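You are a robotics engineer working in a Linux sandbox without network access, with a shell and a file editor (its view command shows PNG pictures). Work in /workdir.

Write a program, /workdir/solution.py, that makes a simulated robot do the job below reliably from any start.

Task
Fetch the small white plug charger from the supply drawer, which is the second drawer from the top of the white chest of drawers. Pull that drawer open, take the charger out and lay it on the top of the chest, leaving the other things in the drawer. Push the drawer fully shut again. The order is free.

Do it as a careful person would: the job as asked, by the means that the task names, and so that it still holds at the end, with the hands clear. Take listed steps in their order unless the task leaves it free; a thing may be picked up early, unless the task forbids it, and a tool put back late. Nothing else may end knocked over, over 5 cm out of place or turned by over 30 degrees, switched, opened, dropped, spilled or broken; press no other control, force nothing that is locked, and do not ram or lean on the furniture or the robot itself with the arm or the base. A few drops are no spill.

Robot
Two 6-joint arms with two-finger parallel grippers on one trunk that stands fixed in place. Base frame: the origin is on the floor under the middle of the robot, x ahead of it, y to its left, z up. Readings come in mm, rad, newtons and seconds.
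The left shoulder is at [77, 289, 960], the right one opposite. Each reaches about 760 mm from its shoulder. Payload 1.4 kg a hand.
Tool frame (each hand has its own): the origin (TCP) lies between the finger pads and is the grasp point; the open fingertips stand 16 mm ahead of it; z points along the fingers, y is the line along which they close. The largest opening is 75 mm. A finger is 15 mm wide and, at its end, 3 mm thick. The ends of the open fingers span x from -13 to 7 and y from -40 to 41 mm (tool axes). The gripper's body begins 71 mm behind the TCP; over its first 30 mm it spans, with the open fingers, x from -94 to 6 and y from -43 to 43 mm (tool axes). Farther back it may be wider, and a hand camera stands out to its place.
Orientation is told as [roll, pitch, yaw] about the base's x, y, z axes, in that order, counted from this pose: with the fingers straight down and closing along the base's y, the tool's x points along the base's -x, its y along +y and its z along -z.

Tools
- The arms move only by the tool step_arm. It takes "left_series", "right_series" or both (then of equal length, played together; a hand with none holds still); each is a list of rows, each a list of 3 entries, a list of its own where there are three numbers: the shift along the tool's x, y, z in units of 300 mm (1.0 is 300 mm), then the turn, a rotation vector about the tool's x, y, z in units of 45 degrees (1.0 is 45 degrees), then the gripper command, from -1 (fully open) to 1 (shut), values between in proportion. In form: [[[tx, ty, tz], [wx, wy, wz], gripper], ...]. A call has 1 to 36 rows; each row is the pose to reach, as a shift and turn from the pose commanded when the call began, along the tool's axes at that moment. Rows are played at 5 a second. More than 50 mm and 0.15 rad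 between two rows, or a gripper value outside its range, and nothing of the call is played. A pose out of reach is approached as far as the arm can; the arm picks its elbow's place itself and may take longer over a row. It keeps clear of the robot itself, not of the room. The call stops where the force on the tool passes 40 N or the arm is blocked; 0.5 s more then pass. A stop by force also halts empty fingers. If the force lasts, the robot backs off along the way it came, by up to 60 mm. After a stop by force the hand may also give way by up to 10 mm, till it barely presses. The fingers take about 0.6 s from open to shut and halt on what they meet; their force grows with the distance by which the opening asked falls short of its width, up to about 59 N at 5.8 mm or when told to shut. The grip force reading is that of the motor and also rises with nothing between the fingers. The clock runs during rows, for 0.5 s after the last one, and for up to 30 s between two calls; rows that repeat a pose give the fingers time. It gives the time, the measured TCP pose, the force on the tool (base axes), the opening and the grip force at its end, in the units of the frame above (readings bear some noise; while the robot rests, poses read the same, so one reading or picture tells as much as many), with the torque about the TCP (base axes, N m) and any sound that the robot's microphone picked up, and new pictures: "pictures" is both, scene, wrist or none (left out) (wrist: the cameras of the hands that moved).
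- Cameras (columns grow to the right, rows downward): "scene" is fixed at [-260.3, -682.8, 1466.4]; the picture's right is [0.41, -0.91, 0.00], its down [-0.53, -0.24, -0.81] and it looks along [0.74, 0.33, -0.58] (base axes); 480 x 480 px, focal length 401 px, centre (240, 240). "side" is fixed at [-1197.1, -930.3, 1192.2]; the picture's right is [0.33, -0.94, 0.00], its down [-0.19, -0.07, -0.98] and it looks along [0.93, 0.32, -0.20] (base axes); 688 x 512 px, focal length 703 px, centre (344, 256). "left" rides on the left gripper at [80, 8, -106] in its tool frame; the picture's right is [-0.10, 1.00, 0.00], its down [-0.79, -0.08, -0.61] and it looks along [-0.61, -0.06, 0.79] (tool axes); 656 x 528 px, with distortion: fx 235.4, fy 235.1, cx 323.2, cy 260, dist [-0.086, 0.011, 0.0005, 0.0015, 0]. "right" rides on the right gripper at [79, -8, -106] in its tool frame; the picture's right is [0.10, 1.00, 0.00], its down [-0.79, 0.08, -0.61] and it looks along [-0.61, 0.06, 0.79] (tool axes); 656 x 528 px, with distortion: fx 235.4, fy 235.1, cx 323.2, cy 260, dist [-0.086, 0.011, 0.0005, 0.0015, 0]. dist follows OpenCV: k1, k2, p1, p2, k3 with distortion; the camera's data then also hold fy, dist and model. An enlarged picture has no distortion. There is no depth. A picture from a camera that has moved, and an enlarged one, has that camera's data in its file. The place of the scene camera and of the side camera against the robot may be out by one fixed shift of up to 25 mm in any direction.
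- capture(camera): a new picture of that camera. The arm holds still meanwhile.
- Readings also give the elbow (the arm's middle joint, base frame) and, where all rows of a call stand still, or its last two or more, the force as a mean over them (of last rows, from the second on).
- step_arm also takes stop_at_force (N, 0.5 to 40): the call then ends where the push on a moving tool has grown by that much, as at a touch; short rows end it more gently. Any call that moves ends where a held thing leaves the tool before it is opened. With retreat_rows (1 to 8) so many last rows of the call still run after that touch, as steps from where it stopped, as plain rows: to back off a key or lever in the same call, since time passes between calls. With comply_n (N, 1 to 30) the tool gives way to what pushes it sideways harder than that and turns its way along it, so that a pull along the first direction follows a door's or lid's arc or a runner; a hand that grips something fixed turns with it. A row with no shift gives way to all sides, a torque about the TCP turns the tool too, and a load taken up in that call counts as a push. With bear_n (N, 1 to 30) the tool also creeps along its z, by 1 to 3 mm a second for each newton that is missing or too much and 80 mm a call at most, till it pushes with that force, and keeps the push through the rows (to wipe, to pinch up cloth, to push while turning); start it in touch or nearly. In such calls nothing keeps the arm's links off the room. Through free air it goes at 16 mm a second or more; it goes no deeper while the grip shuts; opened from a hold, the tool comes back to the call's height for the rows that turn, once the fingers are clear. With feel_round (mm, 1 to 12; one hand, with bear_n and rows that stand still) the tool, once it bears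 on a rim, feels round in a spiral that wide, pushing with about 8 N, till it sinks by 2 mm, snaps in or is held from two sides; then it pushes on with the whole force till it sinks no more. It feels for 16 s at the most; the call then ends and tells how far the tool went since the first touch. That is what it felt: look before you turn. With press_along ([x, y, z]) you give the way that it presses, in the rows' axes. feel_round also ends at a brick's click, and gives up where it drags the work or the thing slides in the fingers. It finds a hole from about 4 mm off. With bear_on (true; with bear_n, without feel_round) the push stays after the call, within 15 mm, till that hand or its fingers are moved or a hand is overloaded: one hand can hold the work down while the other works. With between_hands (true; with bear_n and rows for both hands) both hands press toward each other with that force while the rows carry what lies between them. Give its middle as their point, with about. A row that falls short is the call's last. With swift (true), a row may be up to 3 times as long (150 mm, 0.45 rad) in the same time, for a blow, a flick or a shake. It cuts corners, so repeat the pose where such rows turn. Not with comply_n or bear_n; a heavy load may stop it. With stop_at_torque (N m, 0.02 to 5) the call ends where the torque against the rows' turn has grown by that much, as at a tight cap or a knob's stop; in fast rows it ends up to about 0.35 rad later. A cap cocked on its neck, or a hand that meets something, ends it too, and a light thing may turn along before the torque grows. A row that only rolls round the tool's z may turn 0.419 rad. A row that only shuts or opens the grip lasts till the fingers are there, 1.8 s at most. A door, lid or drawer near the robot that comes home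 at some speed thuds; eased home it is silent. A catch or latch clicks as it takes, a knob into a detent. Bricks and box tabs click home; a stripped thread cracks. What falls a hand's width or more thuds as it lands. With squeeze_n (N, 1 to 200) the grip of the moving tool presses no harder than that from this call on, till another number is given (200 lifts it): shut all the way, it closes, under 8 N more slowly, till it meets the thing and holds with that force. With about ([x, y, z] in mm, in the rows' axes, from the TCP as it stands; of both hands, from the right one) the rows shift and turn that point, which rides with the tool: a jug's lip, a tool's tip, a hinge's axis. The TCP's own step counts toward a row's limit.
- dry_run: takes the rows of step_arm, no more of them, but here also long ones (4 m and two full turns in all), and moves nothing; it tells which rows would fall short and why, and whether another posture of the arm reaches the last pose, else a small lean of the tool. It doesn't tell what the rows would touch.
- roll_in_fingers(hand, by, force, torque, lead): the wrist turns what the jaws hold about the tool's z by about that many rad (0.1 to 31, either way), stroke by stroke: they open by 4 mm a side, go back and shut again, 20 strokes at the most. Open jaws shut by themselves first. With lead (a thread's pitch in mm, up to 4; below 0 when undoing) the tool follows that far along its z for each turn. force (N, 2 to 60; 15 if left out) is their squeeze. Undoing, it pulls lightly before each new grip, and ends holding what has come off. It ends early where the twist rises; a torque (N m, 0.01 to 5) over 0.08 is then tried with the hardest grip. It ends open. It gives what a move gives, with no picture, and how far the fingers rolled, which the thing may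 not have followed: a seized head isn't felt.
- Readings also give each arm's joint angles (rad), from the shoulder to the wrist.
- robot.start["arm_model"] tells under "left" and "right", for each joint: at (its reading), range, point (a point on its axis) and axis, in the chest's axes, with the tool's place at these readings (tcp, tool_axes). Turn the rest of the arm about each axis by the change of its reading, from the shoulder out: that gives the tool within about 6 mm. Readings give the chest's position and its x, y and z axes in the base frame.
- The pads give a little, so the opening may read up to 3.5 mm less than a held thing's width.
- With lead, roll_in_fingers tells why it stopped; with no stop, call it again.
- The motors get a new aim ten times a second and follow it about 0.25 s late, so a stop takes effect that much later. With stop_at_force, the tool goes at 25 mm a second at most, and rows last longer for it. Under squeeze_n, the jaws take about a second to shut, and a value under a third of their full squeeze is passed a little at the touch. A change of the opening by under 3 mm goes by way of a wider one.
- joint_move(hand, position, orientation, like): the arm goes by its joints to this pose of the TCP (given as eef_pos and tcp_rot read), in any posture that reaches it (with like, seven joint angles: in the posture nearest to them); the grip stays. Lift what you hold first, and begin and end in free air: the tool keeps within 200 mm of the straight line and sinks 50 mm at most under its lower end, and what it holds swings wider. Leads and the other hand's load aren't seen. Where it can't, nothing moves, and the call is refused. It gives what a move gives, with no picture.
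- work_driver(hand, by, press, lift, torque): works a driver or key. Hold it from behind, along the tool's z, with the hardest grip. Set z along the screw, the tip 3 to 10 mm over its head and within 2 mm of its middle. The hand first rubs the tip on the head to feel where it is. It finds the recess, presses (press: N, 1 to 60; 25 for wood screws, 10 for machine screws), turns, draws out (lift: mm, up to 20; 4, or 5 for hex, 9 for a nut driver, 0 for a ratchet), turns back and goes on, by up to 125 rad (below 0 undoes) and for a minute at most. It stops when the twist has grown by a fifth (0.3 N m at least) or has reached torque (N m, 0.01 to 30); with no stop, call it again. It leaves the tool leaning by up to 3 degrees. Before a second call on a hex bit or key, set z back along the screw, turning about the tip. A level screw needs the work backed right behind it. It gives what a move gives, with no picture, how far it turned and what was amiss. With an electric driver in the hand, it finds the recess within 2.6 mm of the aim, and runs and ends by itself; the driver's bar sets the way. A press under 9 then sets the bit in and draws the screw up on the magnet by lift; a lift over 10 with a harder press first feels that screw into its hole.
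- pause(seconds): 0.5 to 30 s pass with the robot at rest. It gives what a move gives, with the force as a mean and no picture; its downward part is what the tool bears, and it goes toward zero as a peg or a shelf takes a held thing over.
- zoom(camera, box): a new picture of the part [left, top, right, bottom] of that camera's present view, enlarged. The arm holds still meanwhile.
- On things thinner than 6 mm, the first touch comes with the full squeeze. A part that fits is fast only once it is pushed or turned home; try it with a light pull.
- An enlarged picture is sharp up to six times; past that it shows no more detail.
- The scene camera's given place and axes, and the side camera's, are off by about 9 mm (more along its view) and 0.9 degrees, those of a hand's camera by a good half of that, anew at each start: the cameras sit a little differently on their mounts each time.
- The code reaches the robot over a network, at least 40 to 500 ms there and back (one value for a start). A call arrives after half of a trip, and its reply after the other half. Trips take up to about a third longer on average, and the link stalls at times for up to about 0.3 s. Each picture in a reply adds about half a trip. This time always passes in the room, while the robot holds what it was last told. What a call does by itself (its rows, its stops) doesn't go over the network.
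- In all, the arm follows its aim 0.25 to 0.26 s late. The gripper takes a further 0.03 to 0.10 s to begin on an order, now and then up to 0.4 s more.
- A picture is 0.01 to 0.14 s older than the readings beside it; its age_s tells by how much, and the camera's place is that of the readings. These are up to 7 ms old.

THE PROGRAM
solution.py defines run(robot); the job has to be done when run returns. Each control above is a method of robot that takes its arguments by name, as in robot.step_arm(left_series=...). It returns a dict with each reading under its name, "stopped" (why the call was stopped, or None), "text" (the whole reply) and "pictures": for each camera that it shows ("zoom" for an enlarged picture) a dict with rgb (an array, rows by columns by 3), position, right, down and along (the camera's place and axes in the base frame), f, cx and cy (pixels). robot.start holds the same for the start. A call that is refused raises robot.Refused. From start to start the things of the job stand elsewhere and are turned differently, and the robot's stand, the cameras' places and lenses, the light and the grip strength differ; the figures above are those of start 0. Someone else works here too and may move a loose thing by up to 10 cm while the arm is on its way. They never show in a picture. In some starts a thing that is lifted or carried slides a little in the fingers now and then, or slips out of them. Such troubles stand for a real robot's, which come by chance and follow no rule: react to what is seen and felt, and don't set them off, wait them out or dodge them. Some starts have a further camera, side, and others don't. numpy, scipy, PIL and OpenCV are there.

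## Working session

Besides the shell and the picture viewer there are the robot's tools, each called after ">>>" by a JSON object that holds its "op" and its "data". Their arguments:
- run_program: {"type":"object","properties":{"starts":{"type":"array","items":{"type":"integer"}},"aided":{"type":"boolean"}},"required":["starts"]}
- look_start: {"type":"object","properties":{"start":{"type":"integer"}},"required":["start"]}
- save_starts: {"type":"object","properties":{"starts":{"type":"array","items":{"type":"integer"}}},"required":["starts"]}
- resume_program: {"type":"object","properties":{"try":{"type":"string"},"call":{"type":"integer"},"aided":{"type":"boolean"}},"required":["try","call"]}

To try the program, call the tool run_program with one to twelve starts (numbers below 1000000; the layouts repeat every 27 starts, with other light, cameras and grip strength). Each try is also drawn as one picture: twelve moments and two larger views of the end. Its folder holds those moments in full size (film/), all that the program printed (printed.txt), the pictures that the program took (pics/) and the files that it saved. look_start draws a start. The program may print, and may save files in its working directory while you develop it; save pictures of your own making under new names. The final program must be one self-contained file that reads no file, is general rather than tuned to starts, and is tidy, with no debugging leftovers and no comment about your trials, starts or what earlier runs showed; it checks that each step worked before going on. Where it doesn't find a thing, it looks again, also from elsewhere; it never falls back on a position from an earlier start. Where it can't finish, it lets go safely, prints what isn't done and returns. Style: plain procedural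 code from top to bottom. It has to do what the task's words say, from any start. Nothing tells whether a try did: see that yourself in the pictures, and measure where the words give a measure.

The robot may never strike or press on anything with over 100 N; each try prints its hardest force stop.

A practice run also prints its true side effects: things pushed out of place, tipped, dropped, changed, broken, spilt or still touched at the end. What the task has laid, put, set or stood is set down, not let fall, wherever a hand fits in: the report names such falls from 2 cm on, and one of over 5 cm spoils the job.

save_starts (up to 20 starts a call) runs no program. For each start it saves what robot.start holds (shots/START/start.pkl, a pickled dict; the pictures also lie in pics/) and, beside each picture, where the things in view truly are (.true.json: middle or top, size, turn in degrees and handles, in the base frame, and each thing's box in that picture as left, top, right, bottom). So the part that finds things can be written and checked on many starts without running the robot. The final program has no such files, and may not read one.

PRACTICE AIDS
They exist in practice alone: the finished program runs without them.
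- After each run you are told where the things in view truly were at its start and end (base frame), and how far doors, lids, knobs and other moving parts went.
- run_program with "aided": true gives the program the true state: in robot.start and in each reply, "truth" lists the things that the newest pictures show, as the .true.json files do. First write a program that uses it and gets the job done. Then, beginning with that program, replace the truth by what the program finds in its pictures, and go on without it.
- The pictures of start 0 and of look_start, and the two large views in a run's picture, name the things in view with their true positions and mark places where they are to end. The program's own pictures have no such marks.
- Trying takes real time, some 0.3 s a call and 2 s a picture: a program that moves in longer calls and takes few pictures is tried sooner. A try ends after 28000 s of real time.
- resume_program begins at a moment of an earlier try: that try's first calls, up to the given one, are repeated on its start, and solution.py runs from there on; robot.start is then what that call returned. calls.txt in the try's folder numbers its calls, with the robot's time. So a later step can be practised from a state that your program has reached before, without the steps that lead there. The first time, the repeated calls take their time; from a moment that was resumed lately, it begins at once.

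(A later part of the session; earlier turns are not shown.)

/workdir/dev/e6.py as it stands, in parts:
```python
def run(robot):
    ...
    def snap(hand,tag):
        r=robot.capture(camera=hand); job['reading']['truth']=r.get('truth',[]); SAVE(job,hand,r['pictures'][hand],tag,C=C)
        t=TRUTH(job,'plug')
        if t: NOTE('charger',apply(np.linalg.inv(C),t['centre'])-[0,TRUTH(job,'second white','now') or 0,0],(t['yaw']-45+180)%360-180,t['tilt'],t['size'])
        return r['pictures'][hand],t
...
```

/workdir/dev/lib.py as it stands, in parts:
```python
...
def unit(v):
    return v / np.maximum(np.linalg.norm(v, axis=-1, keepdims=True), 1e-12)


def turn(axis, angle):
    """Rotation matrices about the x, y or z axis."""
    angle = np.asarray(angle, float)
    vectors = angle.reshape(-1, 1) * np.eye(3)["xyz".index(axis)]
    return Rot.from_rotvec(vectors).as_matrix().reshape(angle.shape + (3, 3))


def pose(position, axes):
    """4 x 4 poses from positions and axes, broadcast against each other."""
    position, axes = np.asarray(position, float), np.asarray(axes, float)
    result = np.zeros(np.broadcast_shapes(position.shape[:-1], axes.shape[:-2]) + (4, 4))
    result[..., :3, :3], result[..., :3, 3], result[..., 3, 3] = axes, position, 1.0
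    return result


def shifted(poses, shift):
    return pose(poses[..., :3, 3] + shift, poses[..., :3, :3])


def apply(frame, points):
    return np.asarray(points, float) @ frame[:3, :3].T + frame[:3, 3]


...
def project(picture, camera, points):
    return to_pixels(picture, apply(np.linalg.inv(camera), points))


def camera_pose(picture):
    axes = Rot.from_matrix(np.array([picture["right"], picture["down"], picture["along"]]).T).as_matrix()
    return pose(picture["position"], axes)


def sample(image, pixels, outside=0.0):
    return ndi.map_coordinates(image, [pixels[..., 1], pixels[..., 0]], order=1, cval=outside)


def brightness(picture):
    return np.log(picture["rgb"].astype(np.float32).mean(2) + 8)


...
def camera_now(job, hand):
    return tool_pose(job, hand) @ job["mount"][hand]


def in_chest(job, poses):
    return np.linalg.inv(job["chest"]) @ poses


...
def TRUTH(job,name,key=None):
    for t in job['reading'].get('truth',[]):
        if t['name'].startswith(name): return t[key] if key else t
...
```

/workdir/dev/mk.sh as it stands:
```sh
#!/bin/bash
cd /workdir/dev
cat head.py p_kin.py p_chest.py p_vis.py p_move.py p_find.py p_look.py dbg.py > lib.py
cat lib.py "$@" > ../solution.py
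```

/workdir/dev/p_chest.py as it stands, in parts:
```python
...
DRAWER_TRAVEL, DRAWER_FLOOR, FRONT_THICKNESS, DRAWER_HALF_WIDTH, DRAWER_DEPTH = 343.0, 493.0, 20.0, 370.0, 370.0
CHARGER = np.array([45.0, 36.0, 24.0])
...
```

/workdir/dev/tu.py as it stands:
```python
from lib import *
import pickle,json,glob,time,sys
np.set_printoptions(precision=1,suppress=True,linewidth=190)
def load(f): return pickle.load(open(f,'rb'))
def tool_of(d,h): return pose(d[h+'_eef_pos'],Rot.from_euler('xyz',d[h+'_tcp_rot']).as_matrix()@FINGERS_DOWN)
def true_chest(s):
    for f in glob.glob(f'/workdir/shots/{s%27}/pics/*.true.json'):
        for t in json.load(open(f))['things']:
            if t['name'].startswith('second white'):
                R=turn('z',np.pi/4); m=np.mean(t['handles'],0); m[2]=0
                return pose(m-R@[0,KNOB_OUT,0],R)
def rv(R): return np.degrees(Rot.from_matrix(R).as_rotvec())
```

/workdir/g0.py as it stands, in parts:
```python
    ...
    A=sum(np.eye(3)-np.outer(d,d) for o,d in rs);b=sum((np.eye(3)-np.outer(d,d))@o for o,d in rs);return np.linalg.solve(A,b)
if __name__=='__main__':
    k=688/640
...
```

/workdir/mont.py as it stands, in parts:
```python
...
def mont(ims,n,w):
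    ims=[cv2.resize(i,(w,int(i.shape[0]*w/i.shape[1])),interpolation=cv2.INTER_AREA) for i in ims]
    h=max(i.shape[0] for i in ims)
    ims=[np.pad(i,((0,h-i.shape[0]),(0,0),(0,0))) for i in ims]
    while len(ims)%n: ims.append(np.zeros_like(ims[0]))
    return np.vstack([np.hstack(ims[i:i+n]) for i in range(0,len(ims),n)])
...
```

View /workdir/dev/m.png

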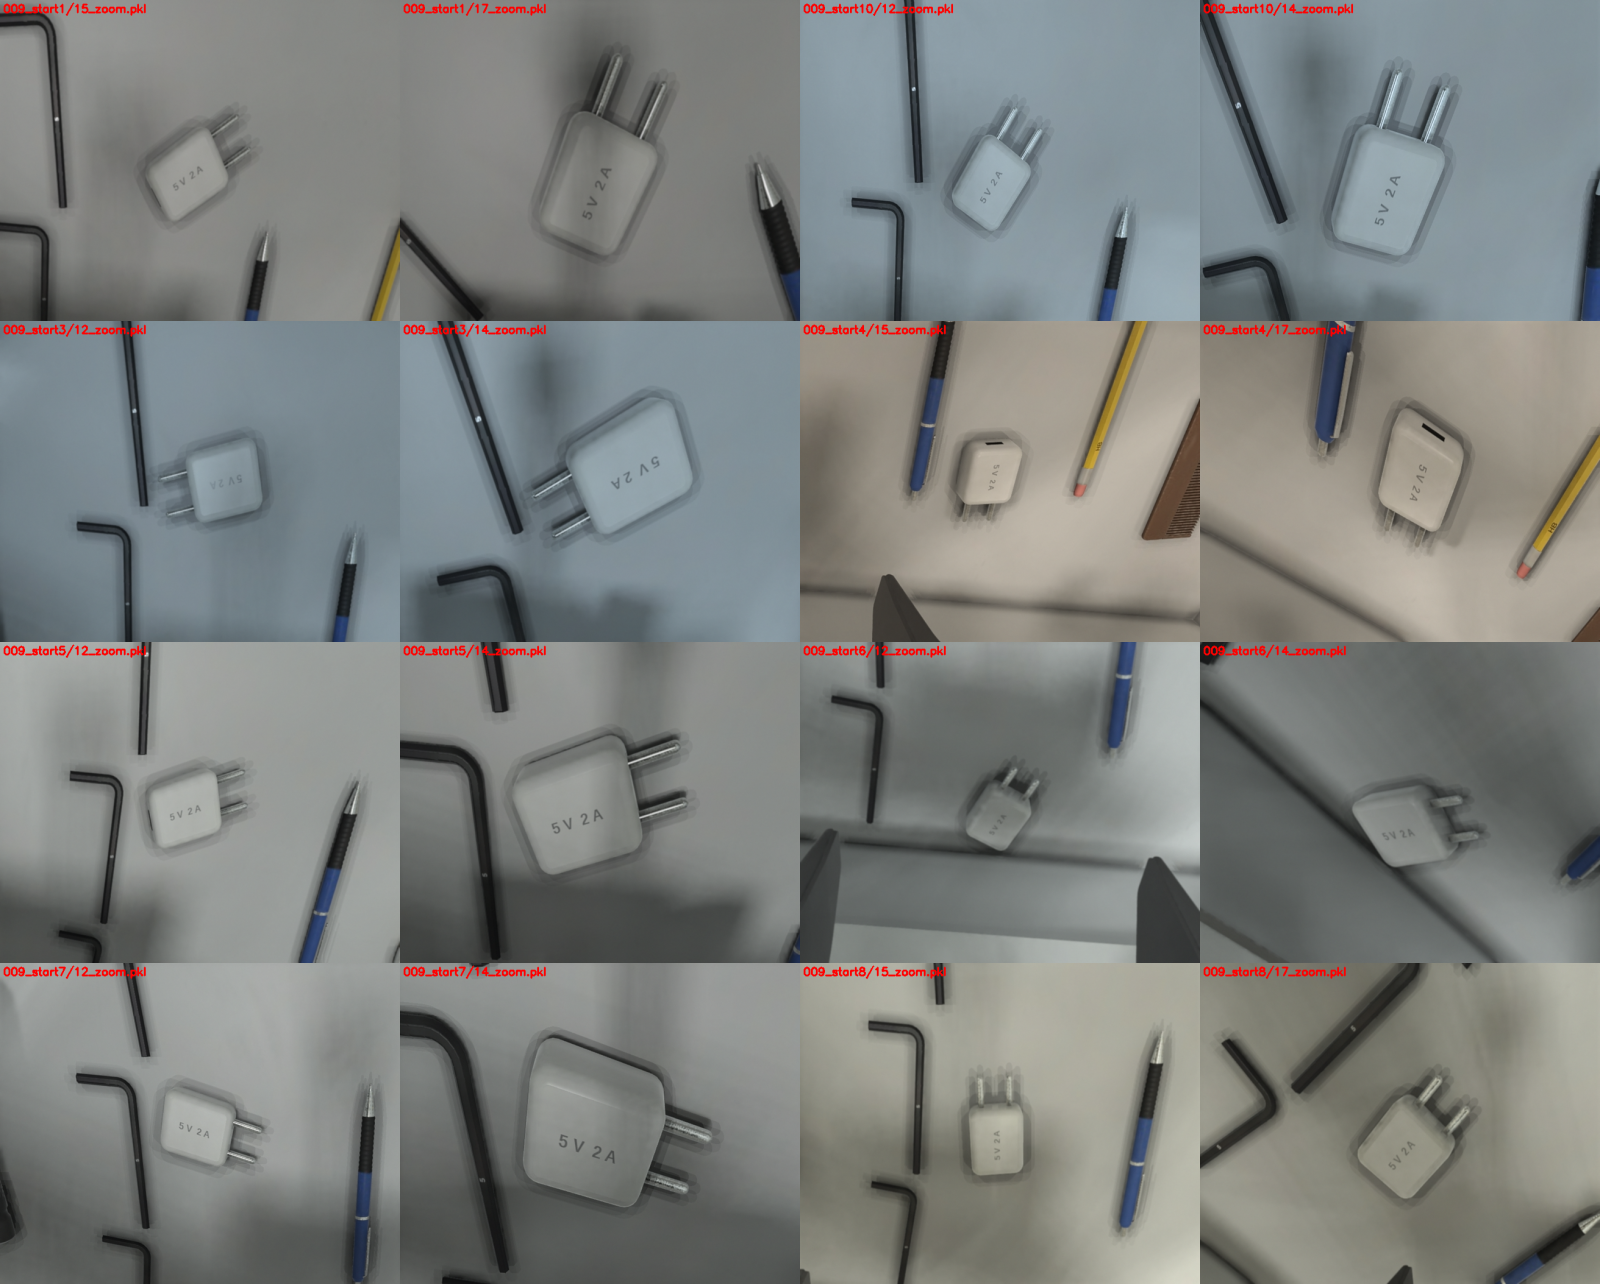

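```bash
cd /workdir/dev; python - <<'E'
from tu import *
d=load('../runs/009_start1/17_zoom.pkl')
print({k:(v if k!='rgb' else v.shape) for k,v in d['picture'].items()})
print({k:(v if k!='rgb' else v.shape) for k,v in d['full'].items()})
E
cat > p_see.py <<'E'
# ---------------------------------------------------------------- seeing the charger
# Charger frame: origin in the middle of the body, x toward the prongs, z through its flat faces.

LIES = np.array([np.eye(3), turn("x", np.pi / 2), turn("y", -np.pi / 2)])
CORNERS = np.array([[x, y, z] for x in (-1, 1) for y in (-1, 1) for z in (-1, 1)], float)


def half_height(charger):
    return np.abs(charger[..., 2, :3]) @ CHARGER / 2


def outline(eye, chargers):
    """Points on the outline of the charger's rounded body as seen from the eye, and their outward normals."""
    sight = chargers[:, :3, 3] - eye
    first = unit(np.cross(sight, [0.6, 0.8, 0.0]))
    plane = np.stack([first, np.cross(unit(sight), first)], 1)
    corners = CORNERS * (CHARGER / 2 - CHARGER_ROUNDING) @ np.swapaxes(chargers[:, :3, :3], 1, 2)
    scale = 1 / (1 + (corners * (sight / (sight ** 2).sum(1, keepdims=True))[:, None]).sum(2))[..., None]
    angles = np.arange(120) * np.pi / 60
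    ways = np.c_[np.cos(angles), np.sin(angles)]
    support = ((corners @ np.swapaxes(plane, 1, 2) @ ways.T + CHARGER_ROUNDING) * scale).max(1)
    reach = support[:, None] / np.maximum(ways[::3] @ ways.T, 0.01)
    return chargers[:, None, :3, 3] + reach.min(2)[..., None] * ways[::3] @ plane, ways[reach.argmin(2)] @ plane


def outline_score(picture, view, light, chargers, shifts, width):
    """How plainly the picture turns darker across the outline, for each pose with each shift."""
    points, normals = outline(view[:3, 3], chargers)
    inner, outer = (sample(light, project(picture, view, (points + side * width * normals)[:, None] + shifts[:, None]), np.nan)
                    for side in (-1, 1))
    step = np.nan_to_num(inner - outer)
    return (np.tanh(step / 0.07) * (inner > np.percentile(light, 70) - 0.9)).mean(2)


def prong_score(picture, view, light, chargers):
    """How much more the picture varies across the two prongs than beside them."""
    x, y = np.meshgrid(CHARGER[0] / 2 + np.arange(7, PRONG_LENGTH - 1, 2.0), np.arange(-22.0, 22.1, 0.5), indexing="ij")
    points = np.stack([x, y, np.zeros(x.shape)], -1)
    values = np.array([sample(light, project(picture, view, apply(charger, points))).mean(0) for charger in chargers])
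    rough = np.tanh(np.abs(values - ndi.gaussian_filter1d(values, 4, axis=1)) / 0.05)
    across = y[0]
    on = np.minimum(*(rough[:, np.abs(across - side * PRONG_OFFSET) < 3.5].mean(1) for side in (-1, 1)))
    return on - 0.5 * rough[:, np.abs(across) > 17].mean(1)


def grid_of(*axes):
    return np.stack(np.meshgrid(*axes, indexing="ij"), -1).reshape(-1, len(axes))


def pale_blobs(picture, view, area, level):
    """Places on a level area (x and y from, x and y to) that look like a small pale thing with a dark rim."""
    x, y = np.meshgrid(np.arange(area[0] - 30, area[2] + 31, 1.5), np.arange(area[1] - 30, area[3] + 31, 1.5), indexing="ij")
    grid = np.stack([x, y, np.full(x.shape, level + 15)], -1)
    light, pixels = brightness(picture), project(picture, view, grid)
    flat = ndi.gaussian_filter(sample(light, pixels, np.nan), 0.6)
    slopes, score = np.nan_to_num(np.gradient(flat)), 0.0
    for angle in np.arange(16) * np.pi / 8:
        way = np.array([np.cos(angle), np.sin(angle)])
        falling = ndi.uniform_filter(np.tanh(np.maximum(-np.tensordot(way, slopes, 1), 0) / 0.03), 3)
        score = score + np.max([np.roll(falling, tuple(-(way * r).round().astype(int)), (0, 1)) for r in range(11, 20)], 0) / 16
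    plain = ndi.uniform_filter(np.tanh(np.hypot(*slopes) / 0.08), 15)
    score = (score - 0.5 * plain) * (np.nan_to_num(flat) > np.percentile(light, 70) - 0.9)
    score[:20], score[-20:], score[:, :20], score[:, -20:] = 0, 0, 0, 0
    score = ndi.gaussian_filter(score, 1.5)
    peaks = np.flatnonzero((score == ndi.maximum_filter(score, 21)) & (score > 0.15))
    return grid.reshape(-1, 3)[peaks[np.argsort(-score.flat[peaks])][:8]]


def match_charger(picture, view, place, level, span):
    """The way of lying on the level, within span of the place, that best explains the picture; and its score."""
    pixel = np.linalg.norm(place - view[:3, 3]) / picture["f"]
    width = max(1.2 * pixel, 1.6)
    light = ndi.gaussian_filter(brightness(picture), 0.5 * width / pixel)
    axes = (turn("z", np.radians(np.arange(0, 180, 7.5)))[:, None] @ LIES).reshape(-1, 3, 3)
    chargers = pose(place * [1, 1, 0], axes)
    chargers[:, 2, 3] = level + half_height(chargers)
    steps = np.arange(-span, span + 0.1, 1.5)
    shifts = grid_of(steps, steps, [0.0])
    scores = outline_score(picture, view, light, chargers, shifts, width)
    chargers = shifted(chargers, shifts[scores.argmax(1)])
    return chargers, scores.max(1)
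E
sed -i 's/^CHARGER = .*/CHARGER, CHARGER_ROUNDING, PRONG_LENGTH, PRONG_OFFSET = np.array([43.0, 36.0, 24.0]), 5.0, 19.0, 9.5/' p_chest.py
sed -i 's/p_look.py dbg.py/p_look.py p_see.py dbg.py/' mk.sh; ./mk.sh e6.py
cat >> tu.py <<'E'
def view_of(d):
    job=d['job']; v=in_chest(job,camera_now(job,d['hand']))
    return v@np.linalg.inv(camera_pose(d['full']))@camera_pose(d['picture']) if 'full' in d else v
def true_charger(d):
    for t in d['job']['reading'].get('truth',[]):
        if t['name'].startswith('plug'):
            R=turn('z',np.radians(t['yaw']-45)); return pose(apply(np.linalg.inv(d['C']),t['centre'])-R[:,0]*9.5,R)
def draw(d,view,ch,col=(0,0,255),im=None):
    im=d['picture']['rgb'][:,:,::-1].copy() if im is None else im
    p,n=outline(view[:3,3],ch[None])
    for u,v in project(d['picture'],view,p[0]): cv2.circle(im,(int(u*16),int(v*16)),16,col,-1,cv2.LINE_AA,4)
    for s in(-1,1):
        a,b=project(d['picture'],view,apply(ch,[[CHARGER[0]/2,s*PRONG_OFFSET,0],[CHARGER[0]/2+19,s*PRONG_OFFSET,0]]))
        cv2.line(im,tuple((a*16).astype(int)),tuple((b*16).astype(int)),col,1,cv2.LINE_AA,4)
    return im
sys.path.insert(0,'/workdir')
from mont import mont
E
cat > t_blob.py <<'E'
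from tu import *
for f in sorted(glob.glob('../runs/009*/*inside.pkl')+glob.glob('../runs/009*/*close.pkl')):
    d=load(f); v=view_of(d); T=true_charger(d); o=d['job']['opening']; t=time.time()
    B=pale_blobs(d['picture'],v,(-360,o-370,360,o-40),DRAWER_FLOOR); t1=time.time()-t
    out=[]
    for b in B[:5]:
        ch,sc=match_charger(d['picture'],v,b,DRAWER_FLOOR,9); k=sc.argmax()
        out.append(f"{np.linalg.norm((ch[k]-T)[:2,3]):.0f}:{sc[k]:.2f}/{k%3}")
    print(f[8:],out,round(t1,1),round(time.time()-t,1))
E
python t_blob.py
```

```text
{'position': array([296.1, -91.8, 706.1]), 'right': array([1. , 0.2, 0. ]), 'down': array([ 0.2, -0.8,  0.6]), 'along': array([ 0.1, -0.6, -0.8]), 'f': 677.3, 'cx': 252.8, 'cy': 710.0, 'age_s': 0.038, 'rgb': (527, 656, 3)}
{'position': array([296.1, -91.8, 706.1]), 'right': array([1. , 0.2, 0. ]), 'down': array([ 0.2, -0.8,  0.6]), 'along': array([ 0.1, -0.6, -0.8]), 'f': 235.4, 'cx': 323.2, 'cy': 260.0, 'fy': 235.1, 'dist': array([-0.1,  0. ,  0. ,  0. ,  0. ]), 'model': 'radial', 'age_s': 0.034, 'rgb': (528, 656, 3)}
009_start1/14_inside.pkl ['5:0.94/2', '444:0.74/0', '396:0.77/0', '204:0.78/0', '394:0.51/2'] 0.1 0.5
009_start1/16_close.pkl ['187:0.80/0', '4:0.87/0', '390:0.40/1', '256:0.46/1', '291:0.77/0'] 0.1 0.5
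009_start10/11_inside.pkl ['3:0.99/0', '360:0.39/2', '297:0.78/1', '387:0.71/0', '80:0.66/2'] 0.1 0.6
009_start10/13_close.pkl ['3:0.99/0', '184:0.79/0', '351:0.25/2', '213:0.38/0', '287:0.76/0'] 0.1 0.6
009_start3/11_inside.pkl ['6:0.96/0', '355:0.45/1', '312:0.74/1', '420:0.42/0', '214:0.66/1'] 0.1 0.6
009_start3/13_close.pkl ['7:0.95/2', '191:0.79/1', '344:0.86/2', '393:0.82/1', '251:0.73/0'] 0.1 0.6
009_start4/14_inside.pkl ['8:0.67/1', '444:0.73/1', '216:0.66/1', '244:0.65/1', '463:0.60/2'] 0.1 0.6
009_start4/16_close.pkl ['4:0.94/0', '131:0.56/0', '286:0.47/0', '107:0.47/0', '218:0.54/0'] 0.1 0.6
009_start5/11_inside.pkl ['7:0.95/2', '282:0.72/1', '166:0.68/1', '191:0.59/0', '388:0.36/1'] 0.1 0.6
009_start5/13_close.pkl ['9:0.96/2', '162:0.84/0', '186:0.56/0', '53:0.68/1', '153:0.73/0'] 0.1 0.5
009_start6/11_inside.pkl ['2:0.95/0', '411:0.38/2', '269:0.72/1', '64:0.66/1', '333:0.75/1'] 0.1 0.6
009_start6/13_close.pkl ['4:0.80/0', '329:0.85/1', '64:0.60/0', '264:0.66/1', '349:0.77/1'] 0.1 0.6
009_start7/11_inside.pkl ['6:0.96/2', '191:0.79/1', '341:0.37/2', '261:0.77/1', '111:0.66/1'] 0.1 0.6
009_start7/13_close.pkl ['5:0.97/0', '138:0.75/0', '62:0.61/0', '324:0.57/0', '182:0.21/0'] 0.1 0.6
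009_start8/14_inside.pkl ['3:0.97/0', '277:0.75/1', '81:0.66/1', '117:0.68/2', '52:0.67/1'] 0.1 0.6
009_start8/16_close.pkl ['6:0.94/2', '366:0.72/0', '253:0.76/1', '123:0.58/0', '108:0.60/1'] 0.1 0.6
```

```bash
cd /workdir/dev; cat >> p_see.py <<'E'


def refine_charger(picture, view, charger):
    """The pose, shifted and turned about the vertical, whose outline lies on the picture's edges; and the share that does."""
    pixel = np.linalg.norm(charger[:3, 3] - view[:3, 3]) / picture["f"]
    light = ndi.gaussian_filter(brightness(picture), max(0.7, 0.3 / pixel))
    rest_height = charger[2, 3]
    for span in (3.0, 2.0, 1.2):
        points, normals = (item[0] for item in outline(view[:3, 3], charger[None]))
        along = np.arange(-span, span + 0.01, 0.1)
        profile = sample(light, project(picture, view, points[:, None] + along[:, None] * normals[:, None]))
        falling = -np.gradient(profile, 0.1, axis=1)
        edge = falling.argmax(1)
        miss, found = along[edge], (falling.max(1) > 0.02) & (edge > 0) & (edge < len(along) - 1)
        lever, sight = points - charger[:3, 3], charger[:3, 3] - view[:3, 3]
        growth = -(lever * normals).sum(1)[:, None] * sight / (sight @ sight)
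        slopes = np.c_[normals + growth, np.cross(lever, normals)[:, 2] / 30][found]
        x = least_squares(lambda x: np.r_[(slopes @ x - miss[found]) / 0.3, (charger[2, 3] + x[2] - rest_height) / 6, x / 30],
                          np.zeros(4), loss="cauchy").x
        charger = pose(charger[:3, 3] + x[:3], turn("z", x[3] / 30) @ charger[:3, :3])
    return charger, (found & (np.abs(miss) < 0.6)).mean()
E
./mk.sh e6.py; cat > t_ref.py <<'E'
from tu import *
import lib
D=[load(f) for f in sorted(glob.glob('../runs/009*/*zoom.pkl'))]
I=[]
for d in D:
    v=view_of(d); T=true_charger(d)
    ch,sc=match_charger(d['picture'],v,T[:3,3],DRAWER_FLOOR,12); sc[1::3]=0; sc[2::3]=0; I.append(ch[sc.argmax()])
for L in (41,42,43,44):
    row=[]
    for r in (2,3,4,5,6,7):
        lib.CHARGER[0]=L; lib.CHARGER_ROUNDING=r
        R=[refine_charger(d['picture'],view_of(d),c) for d,c in zip(D,I)]
        row.append(f"{np.mean([x[1] for x in R]):.2f}/{np.mean([x[0][2,3]-505 for x in R]):.1f}")
    print(L,row)
E
python t_ref.py
```

```text
41 ['0.74/-7.6', '0.75/-6.6', '0.80/-3.5', '0.81/-0.8', '0.81/2.3', '0.82/6.0']
42 ['0.78/-9.7', '0.80/-6.4', '0.82/-3.4', '0.89/-0.3', '0.89/3.0', '0.91/5.8']
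43 ['0.85/-10.3', '0.87/-7.6', '0.93/-4.8', '0.95/-2.2', '0.95/1.0', '0.94/4.1']
44 ['0.82/-12.1', '0.83/-10.3', '0.89/-8.2', '0.92/-5.7', '0.91/-3.4', '0.88/-0.5']
```

```bash
cd /workdir/dev; cat > t_ref.py <<'E'
from tu import *
import lib
F=sorted(glob.glob('../runs/009*/*zoom.pkl'));D=[load(f) for f in F]
ims=[]
for f,d in zip(F,D):
    v=view_of(d); T=true_charger(d); row=[]
    for r in (5,6):
        lib.CHARGER_ROUNDING=r
        ch,sc=match_charger(d['picture'],v,T[:3,3],DRAWER_FLOOR,12)
        res=[]
        for lie in range(3):
            c=ch[lie::3][sc[lie::3].argmax()]; c,s=refine_charger(d['picture'],v,c); res.append((c,s,sc[lie::3].max()))
        c=res[0][0]; both=np.array([c,c@pose([0,0,0],turn('z',np.pi)),c@pose([0,0,0],turn('z',np.pi/2))]); ps=prong_score(d['picture'],v,brightness(d['picture']),both)
        c=both[ps[:2].argmax()]; E=np.linalg.inv(T)@c
        row.append(f"{(c-T)[:3,3]} {rv(E[:3,:3])[2]:.1f} sh "+' '.join(f"{x[1]:.2f}" for x in res)+(' m '+' '.join(f"{x[2]:.2f}" for x in res)+' pr '+' '.join(f'{p:.2f}' for p in ps) if r==6 else ''))
    print(f[12:-9],*row)
    im=draw(d,v,c); u,w=project(d['picture'],v,c[:3,3]).astype(int); h=int(50*d['picture']['f']/((c[:3,3]-v[:3,3])@v[:3,2])); im=np.pad(im,((300,300),(300,300),(0,0)))
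    ims.append(im[w+300-h:w+300+h,u+300-h:u+300+h])
cv2.imwrite('m.png',mont(ims,4,300))
E
python t_ref.py
```

```text
start1/15 [ 2.7  4.1 -6.8] 0.4 sh 0.95 0.60 0.62 [ 2.3  4.2 -3.6] 0.5 sh 0.95 0.62 0.62 m 0.93 0.86 0.90 pr 0.58 -0.00 0.01
start1/17 [ 3.6  2.1 -1.9] 0.3 sh 0.95 0.65 0.90 [ 3.6  2.3 -0.3] 0.1 sh 0.95 0.55 0.88 m 0.84 0.56 0.86 pr 0.65 0.02 0.01
start10/12 [ 0.5  1.7 -1.4] 0.6 sh 1.00 0.60 0.65 [0.2 1.9 1.5] 0.6 sh 1.00 0.60 0.65 m 0.99 0.77 0.76 pr 0.69 0.01 -0.11
start10/14 [-0.4  2.5  0.3] 0.8 sh 1.00 0.65 0.85 [-0.7  2.9  2.7] 0.7 sh 1.00 0.70 0.72 m 0.98 0.76 0.93 pr 0.74 -0.00 -0.14
start3/12 [ 4.1  4.  -2. ] -0.2 sh 0.97 0.60 0.82 [4.1 4.1 0.6] -0.2 sh 0.97 0.33 0.88 m 0.92 0.74 0.74 pr 0.01 0.66 0.01
start3/14 [ 4.9  3.8 -0.9] -0.5 sh 1.00 0.70 0.90 [4.7 4.2 1.2] -0.5 sh 1.00 0.55 0.90 m 0.96 0.79 0.93 pr 0.02 0.65 -0.02
start4/15 [-5.3  2.4 -5.7] 1.4 sh 0.88 0.28 0.35 [-8.5  4.7  1.1] 1.5 sh 0.90 0.68 0.35 m 0.84 0.64 0.72 pr -0.00 0.44 0.01
start4/17 [-0.3  2.9 -1.9] 0.6 sh 1.00 0.57 0.47 [-0.5  4.2  1.1] 0.5 sh 1.00 0.62 0.57 m 1.00 0.56 0.79 pr 0.03 0.44 0.02
start5/12 [ 2.8  4.6 -8.9] -0.5 sh 0.90 0.45 0.57 [ 2.1  5.1 -5. ] -0.5 sh 0.90 0.57 0.53 m 0.82 0.73 0.90 pr 0.63 -0.11 -0.16
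start5/14 [ 0.5  4.4 -1.2] -0.5 sh 1.00 0.68 0.55 [0.4 5.  0.9] -0.5 sh 1.00 0.57 0.65 m 0.96 0.85 0.94 pr 0.74 0.03 -0.15
start6/12 [1.6 1.8 2.4] 0.2 sh 0.90 0.50 0.28 [1.1 4.6 7.4] 0.4 sh 0.82 0.50 0.35 m 0.96 0.76 0.77 pr 0.71 -0.05 0.02
start6/14 [ 3.2 -1.6 -0.8] 0.0 sh 0.82 0.35 0.35 [3.4 0.7 2.6] -0.0 sh 0.80 0.40 0.40 m 0.88 0.74 0.69 pr 0.71 -0.02 -0.00
start7/12 [ 2.3  1.9 -2.9] 0.0 sh 0.95 0.62 0.80 [3.  2.5 1. ] 0.1 sh 0.95 0.60 0.70 m 0.96 0.86 0.93 pr 0.02 0.60 0.00
start7/14 [5.1 0.8 1.4] -0.3 sh 1.00 0.57 0.65 [5.3 1.7 3.6] -0.5 sh 1.00 0.60 0.75 m 1.00 0.81 0.91 pr 0.01 0.75 0.00
start8/15 [-3.2  2.8 -3.6] -0.3 sh 0.95 0.25 0.42 [-3.5  3.8  0.3] -0.3 sh 0.95 0.23 0.53 m 0.95 0.65 0.85 pr 0.48 0.04 0.01
start8/17 [ 2.2  3.2 -0.9] -0.3 sh 0.95 0.57 0.62 [2.  4.3 2.1] -0.4 sh 0.95 0.33 0.65 m 0.97 0.56 0.94 pr 0.80 0.03 -0.01
```

View /workdir/dev/m.png

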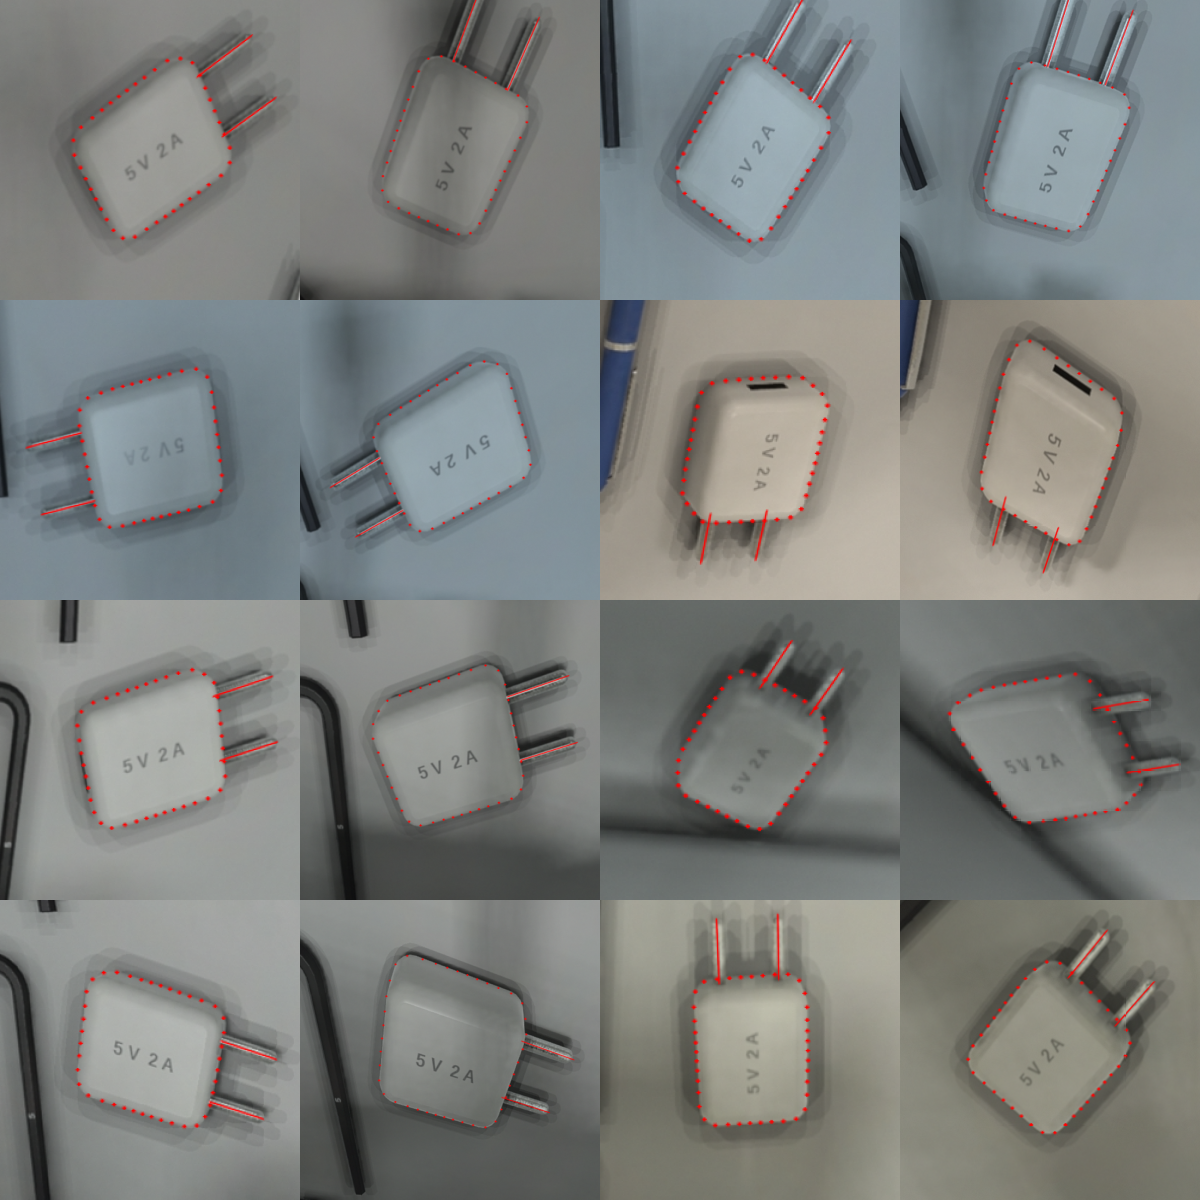

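```bash
cd /workdir/dev; sed -i 's/24.0\]), 5.0, 19.0/24.0]), 5.5, 19.0/' p_chest.py; ./mk.sh e6.py; cat > t_rect.py <<'E'
from tu import *
def rect(d,z,x0,x1,y0,y1,s=1.0,v=None):
    v=view_of(d) if v is None else v
    x,y=np.meshgrid(np.arange(x0,x1,s),np.arange(y1,y0,-s)); px=project(d['picture'],v,np.stack([x,y,np.full(x.shape,z)],-1)).astype(np.float32)
    im=cv2.remap(d['picture']['rgb'][:,:,::-1].copy(),px[...,0],px[...,1],cv2.INTER_LINEAR)
    return im
if __name__=='__main__':
  ims=[]
  for f in ('009_start3/11_inside','009_start6/11_inside'):
    d=load(f'../runs/{f}.pkl'); v=view_of(d); T=true_charger(d); o=TRUTH(d['job'],'second white','now')
    z=load(f'../runs/{f[:-9]}12_zoom.pkl'); vz=view_of(z); ch,sc=match_charger(z['picture'],vz,T[:3,3],DRAWER_FLOOR,12); sc[1::3]=0; sc[2::3]=0
    c=refine_charger(z['picture'],vz,ch[sc.argmax()])[0]; v=shifted(v,(T-c)[:3,3])
    for h in (493,610):
        im=rect(d,h,-450,450,o-450,o+50,1.15,v)
        for X in range(-400,401,50): cv2.line(im,(int((X+450)/1.15),200),(int((X+450)/1.15),215),(0,0,255)); cv2.putText(im,str(X),(int((X+450)/1.15)-12,228),0,0.35,(0,0,255))
        for Y in range(-400,1,50): cv2.line(im,(380,int((50-Y)/1.15)),(400,int((50-Y)/1.15)),(0,0,255)); cv2.putText(im,str(Y),(402,int((50-Y)/1.15)),0,0.35,(0,0,255))
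        ims.append(im)
  for f in ('009_start3/15_top','009_start6/15_top','009_start1/18_top','009_start8/18_top'): ims.append(load(f'../runs/{f}.pkl')['picture']['rgb'][:365,:,::-1].copy())
  cv2.imwrite('m.png',mont(ims,2,783))
E
python t_rect.py
```

```text
(no output)
```

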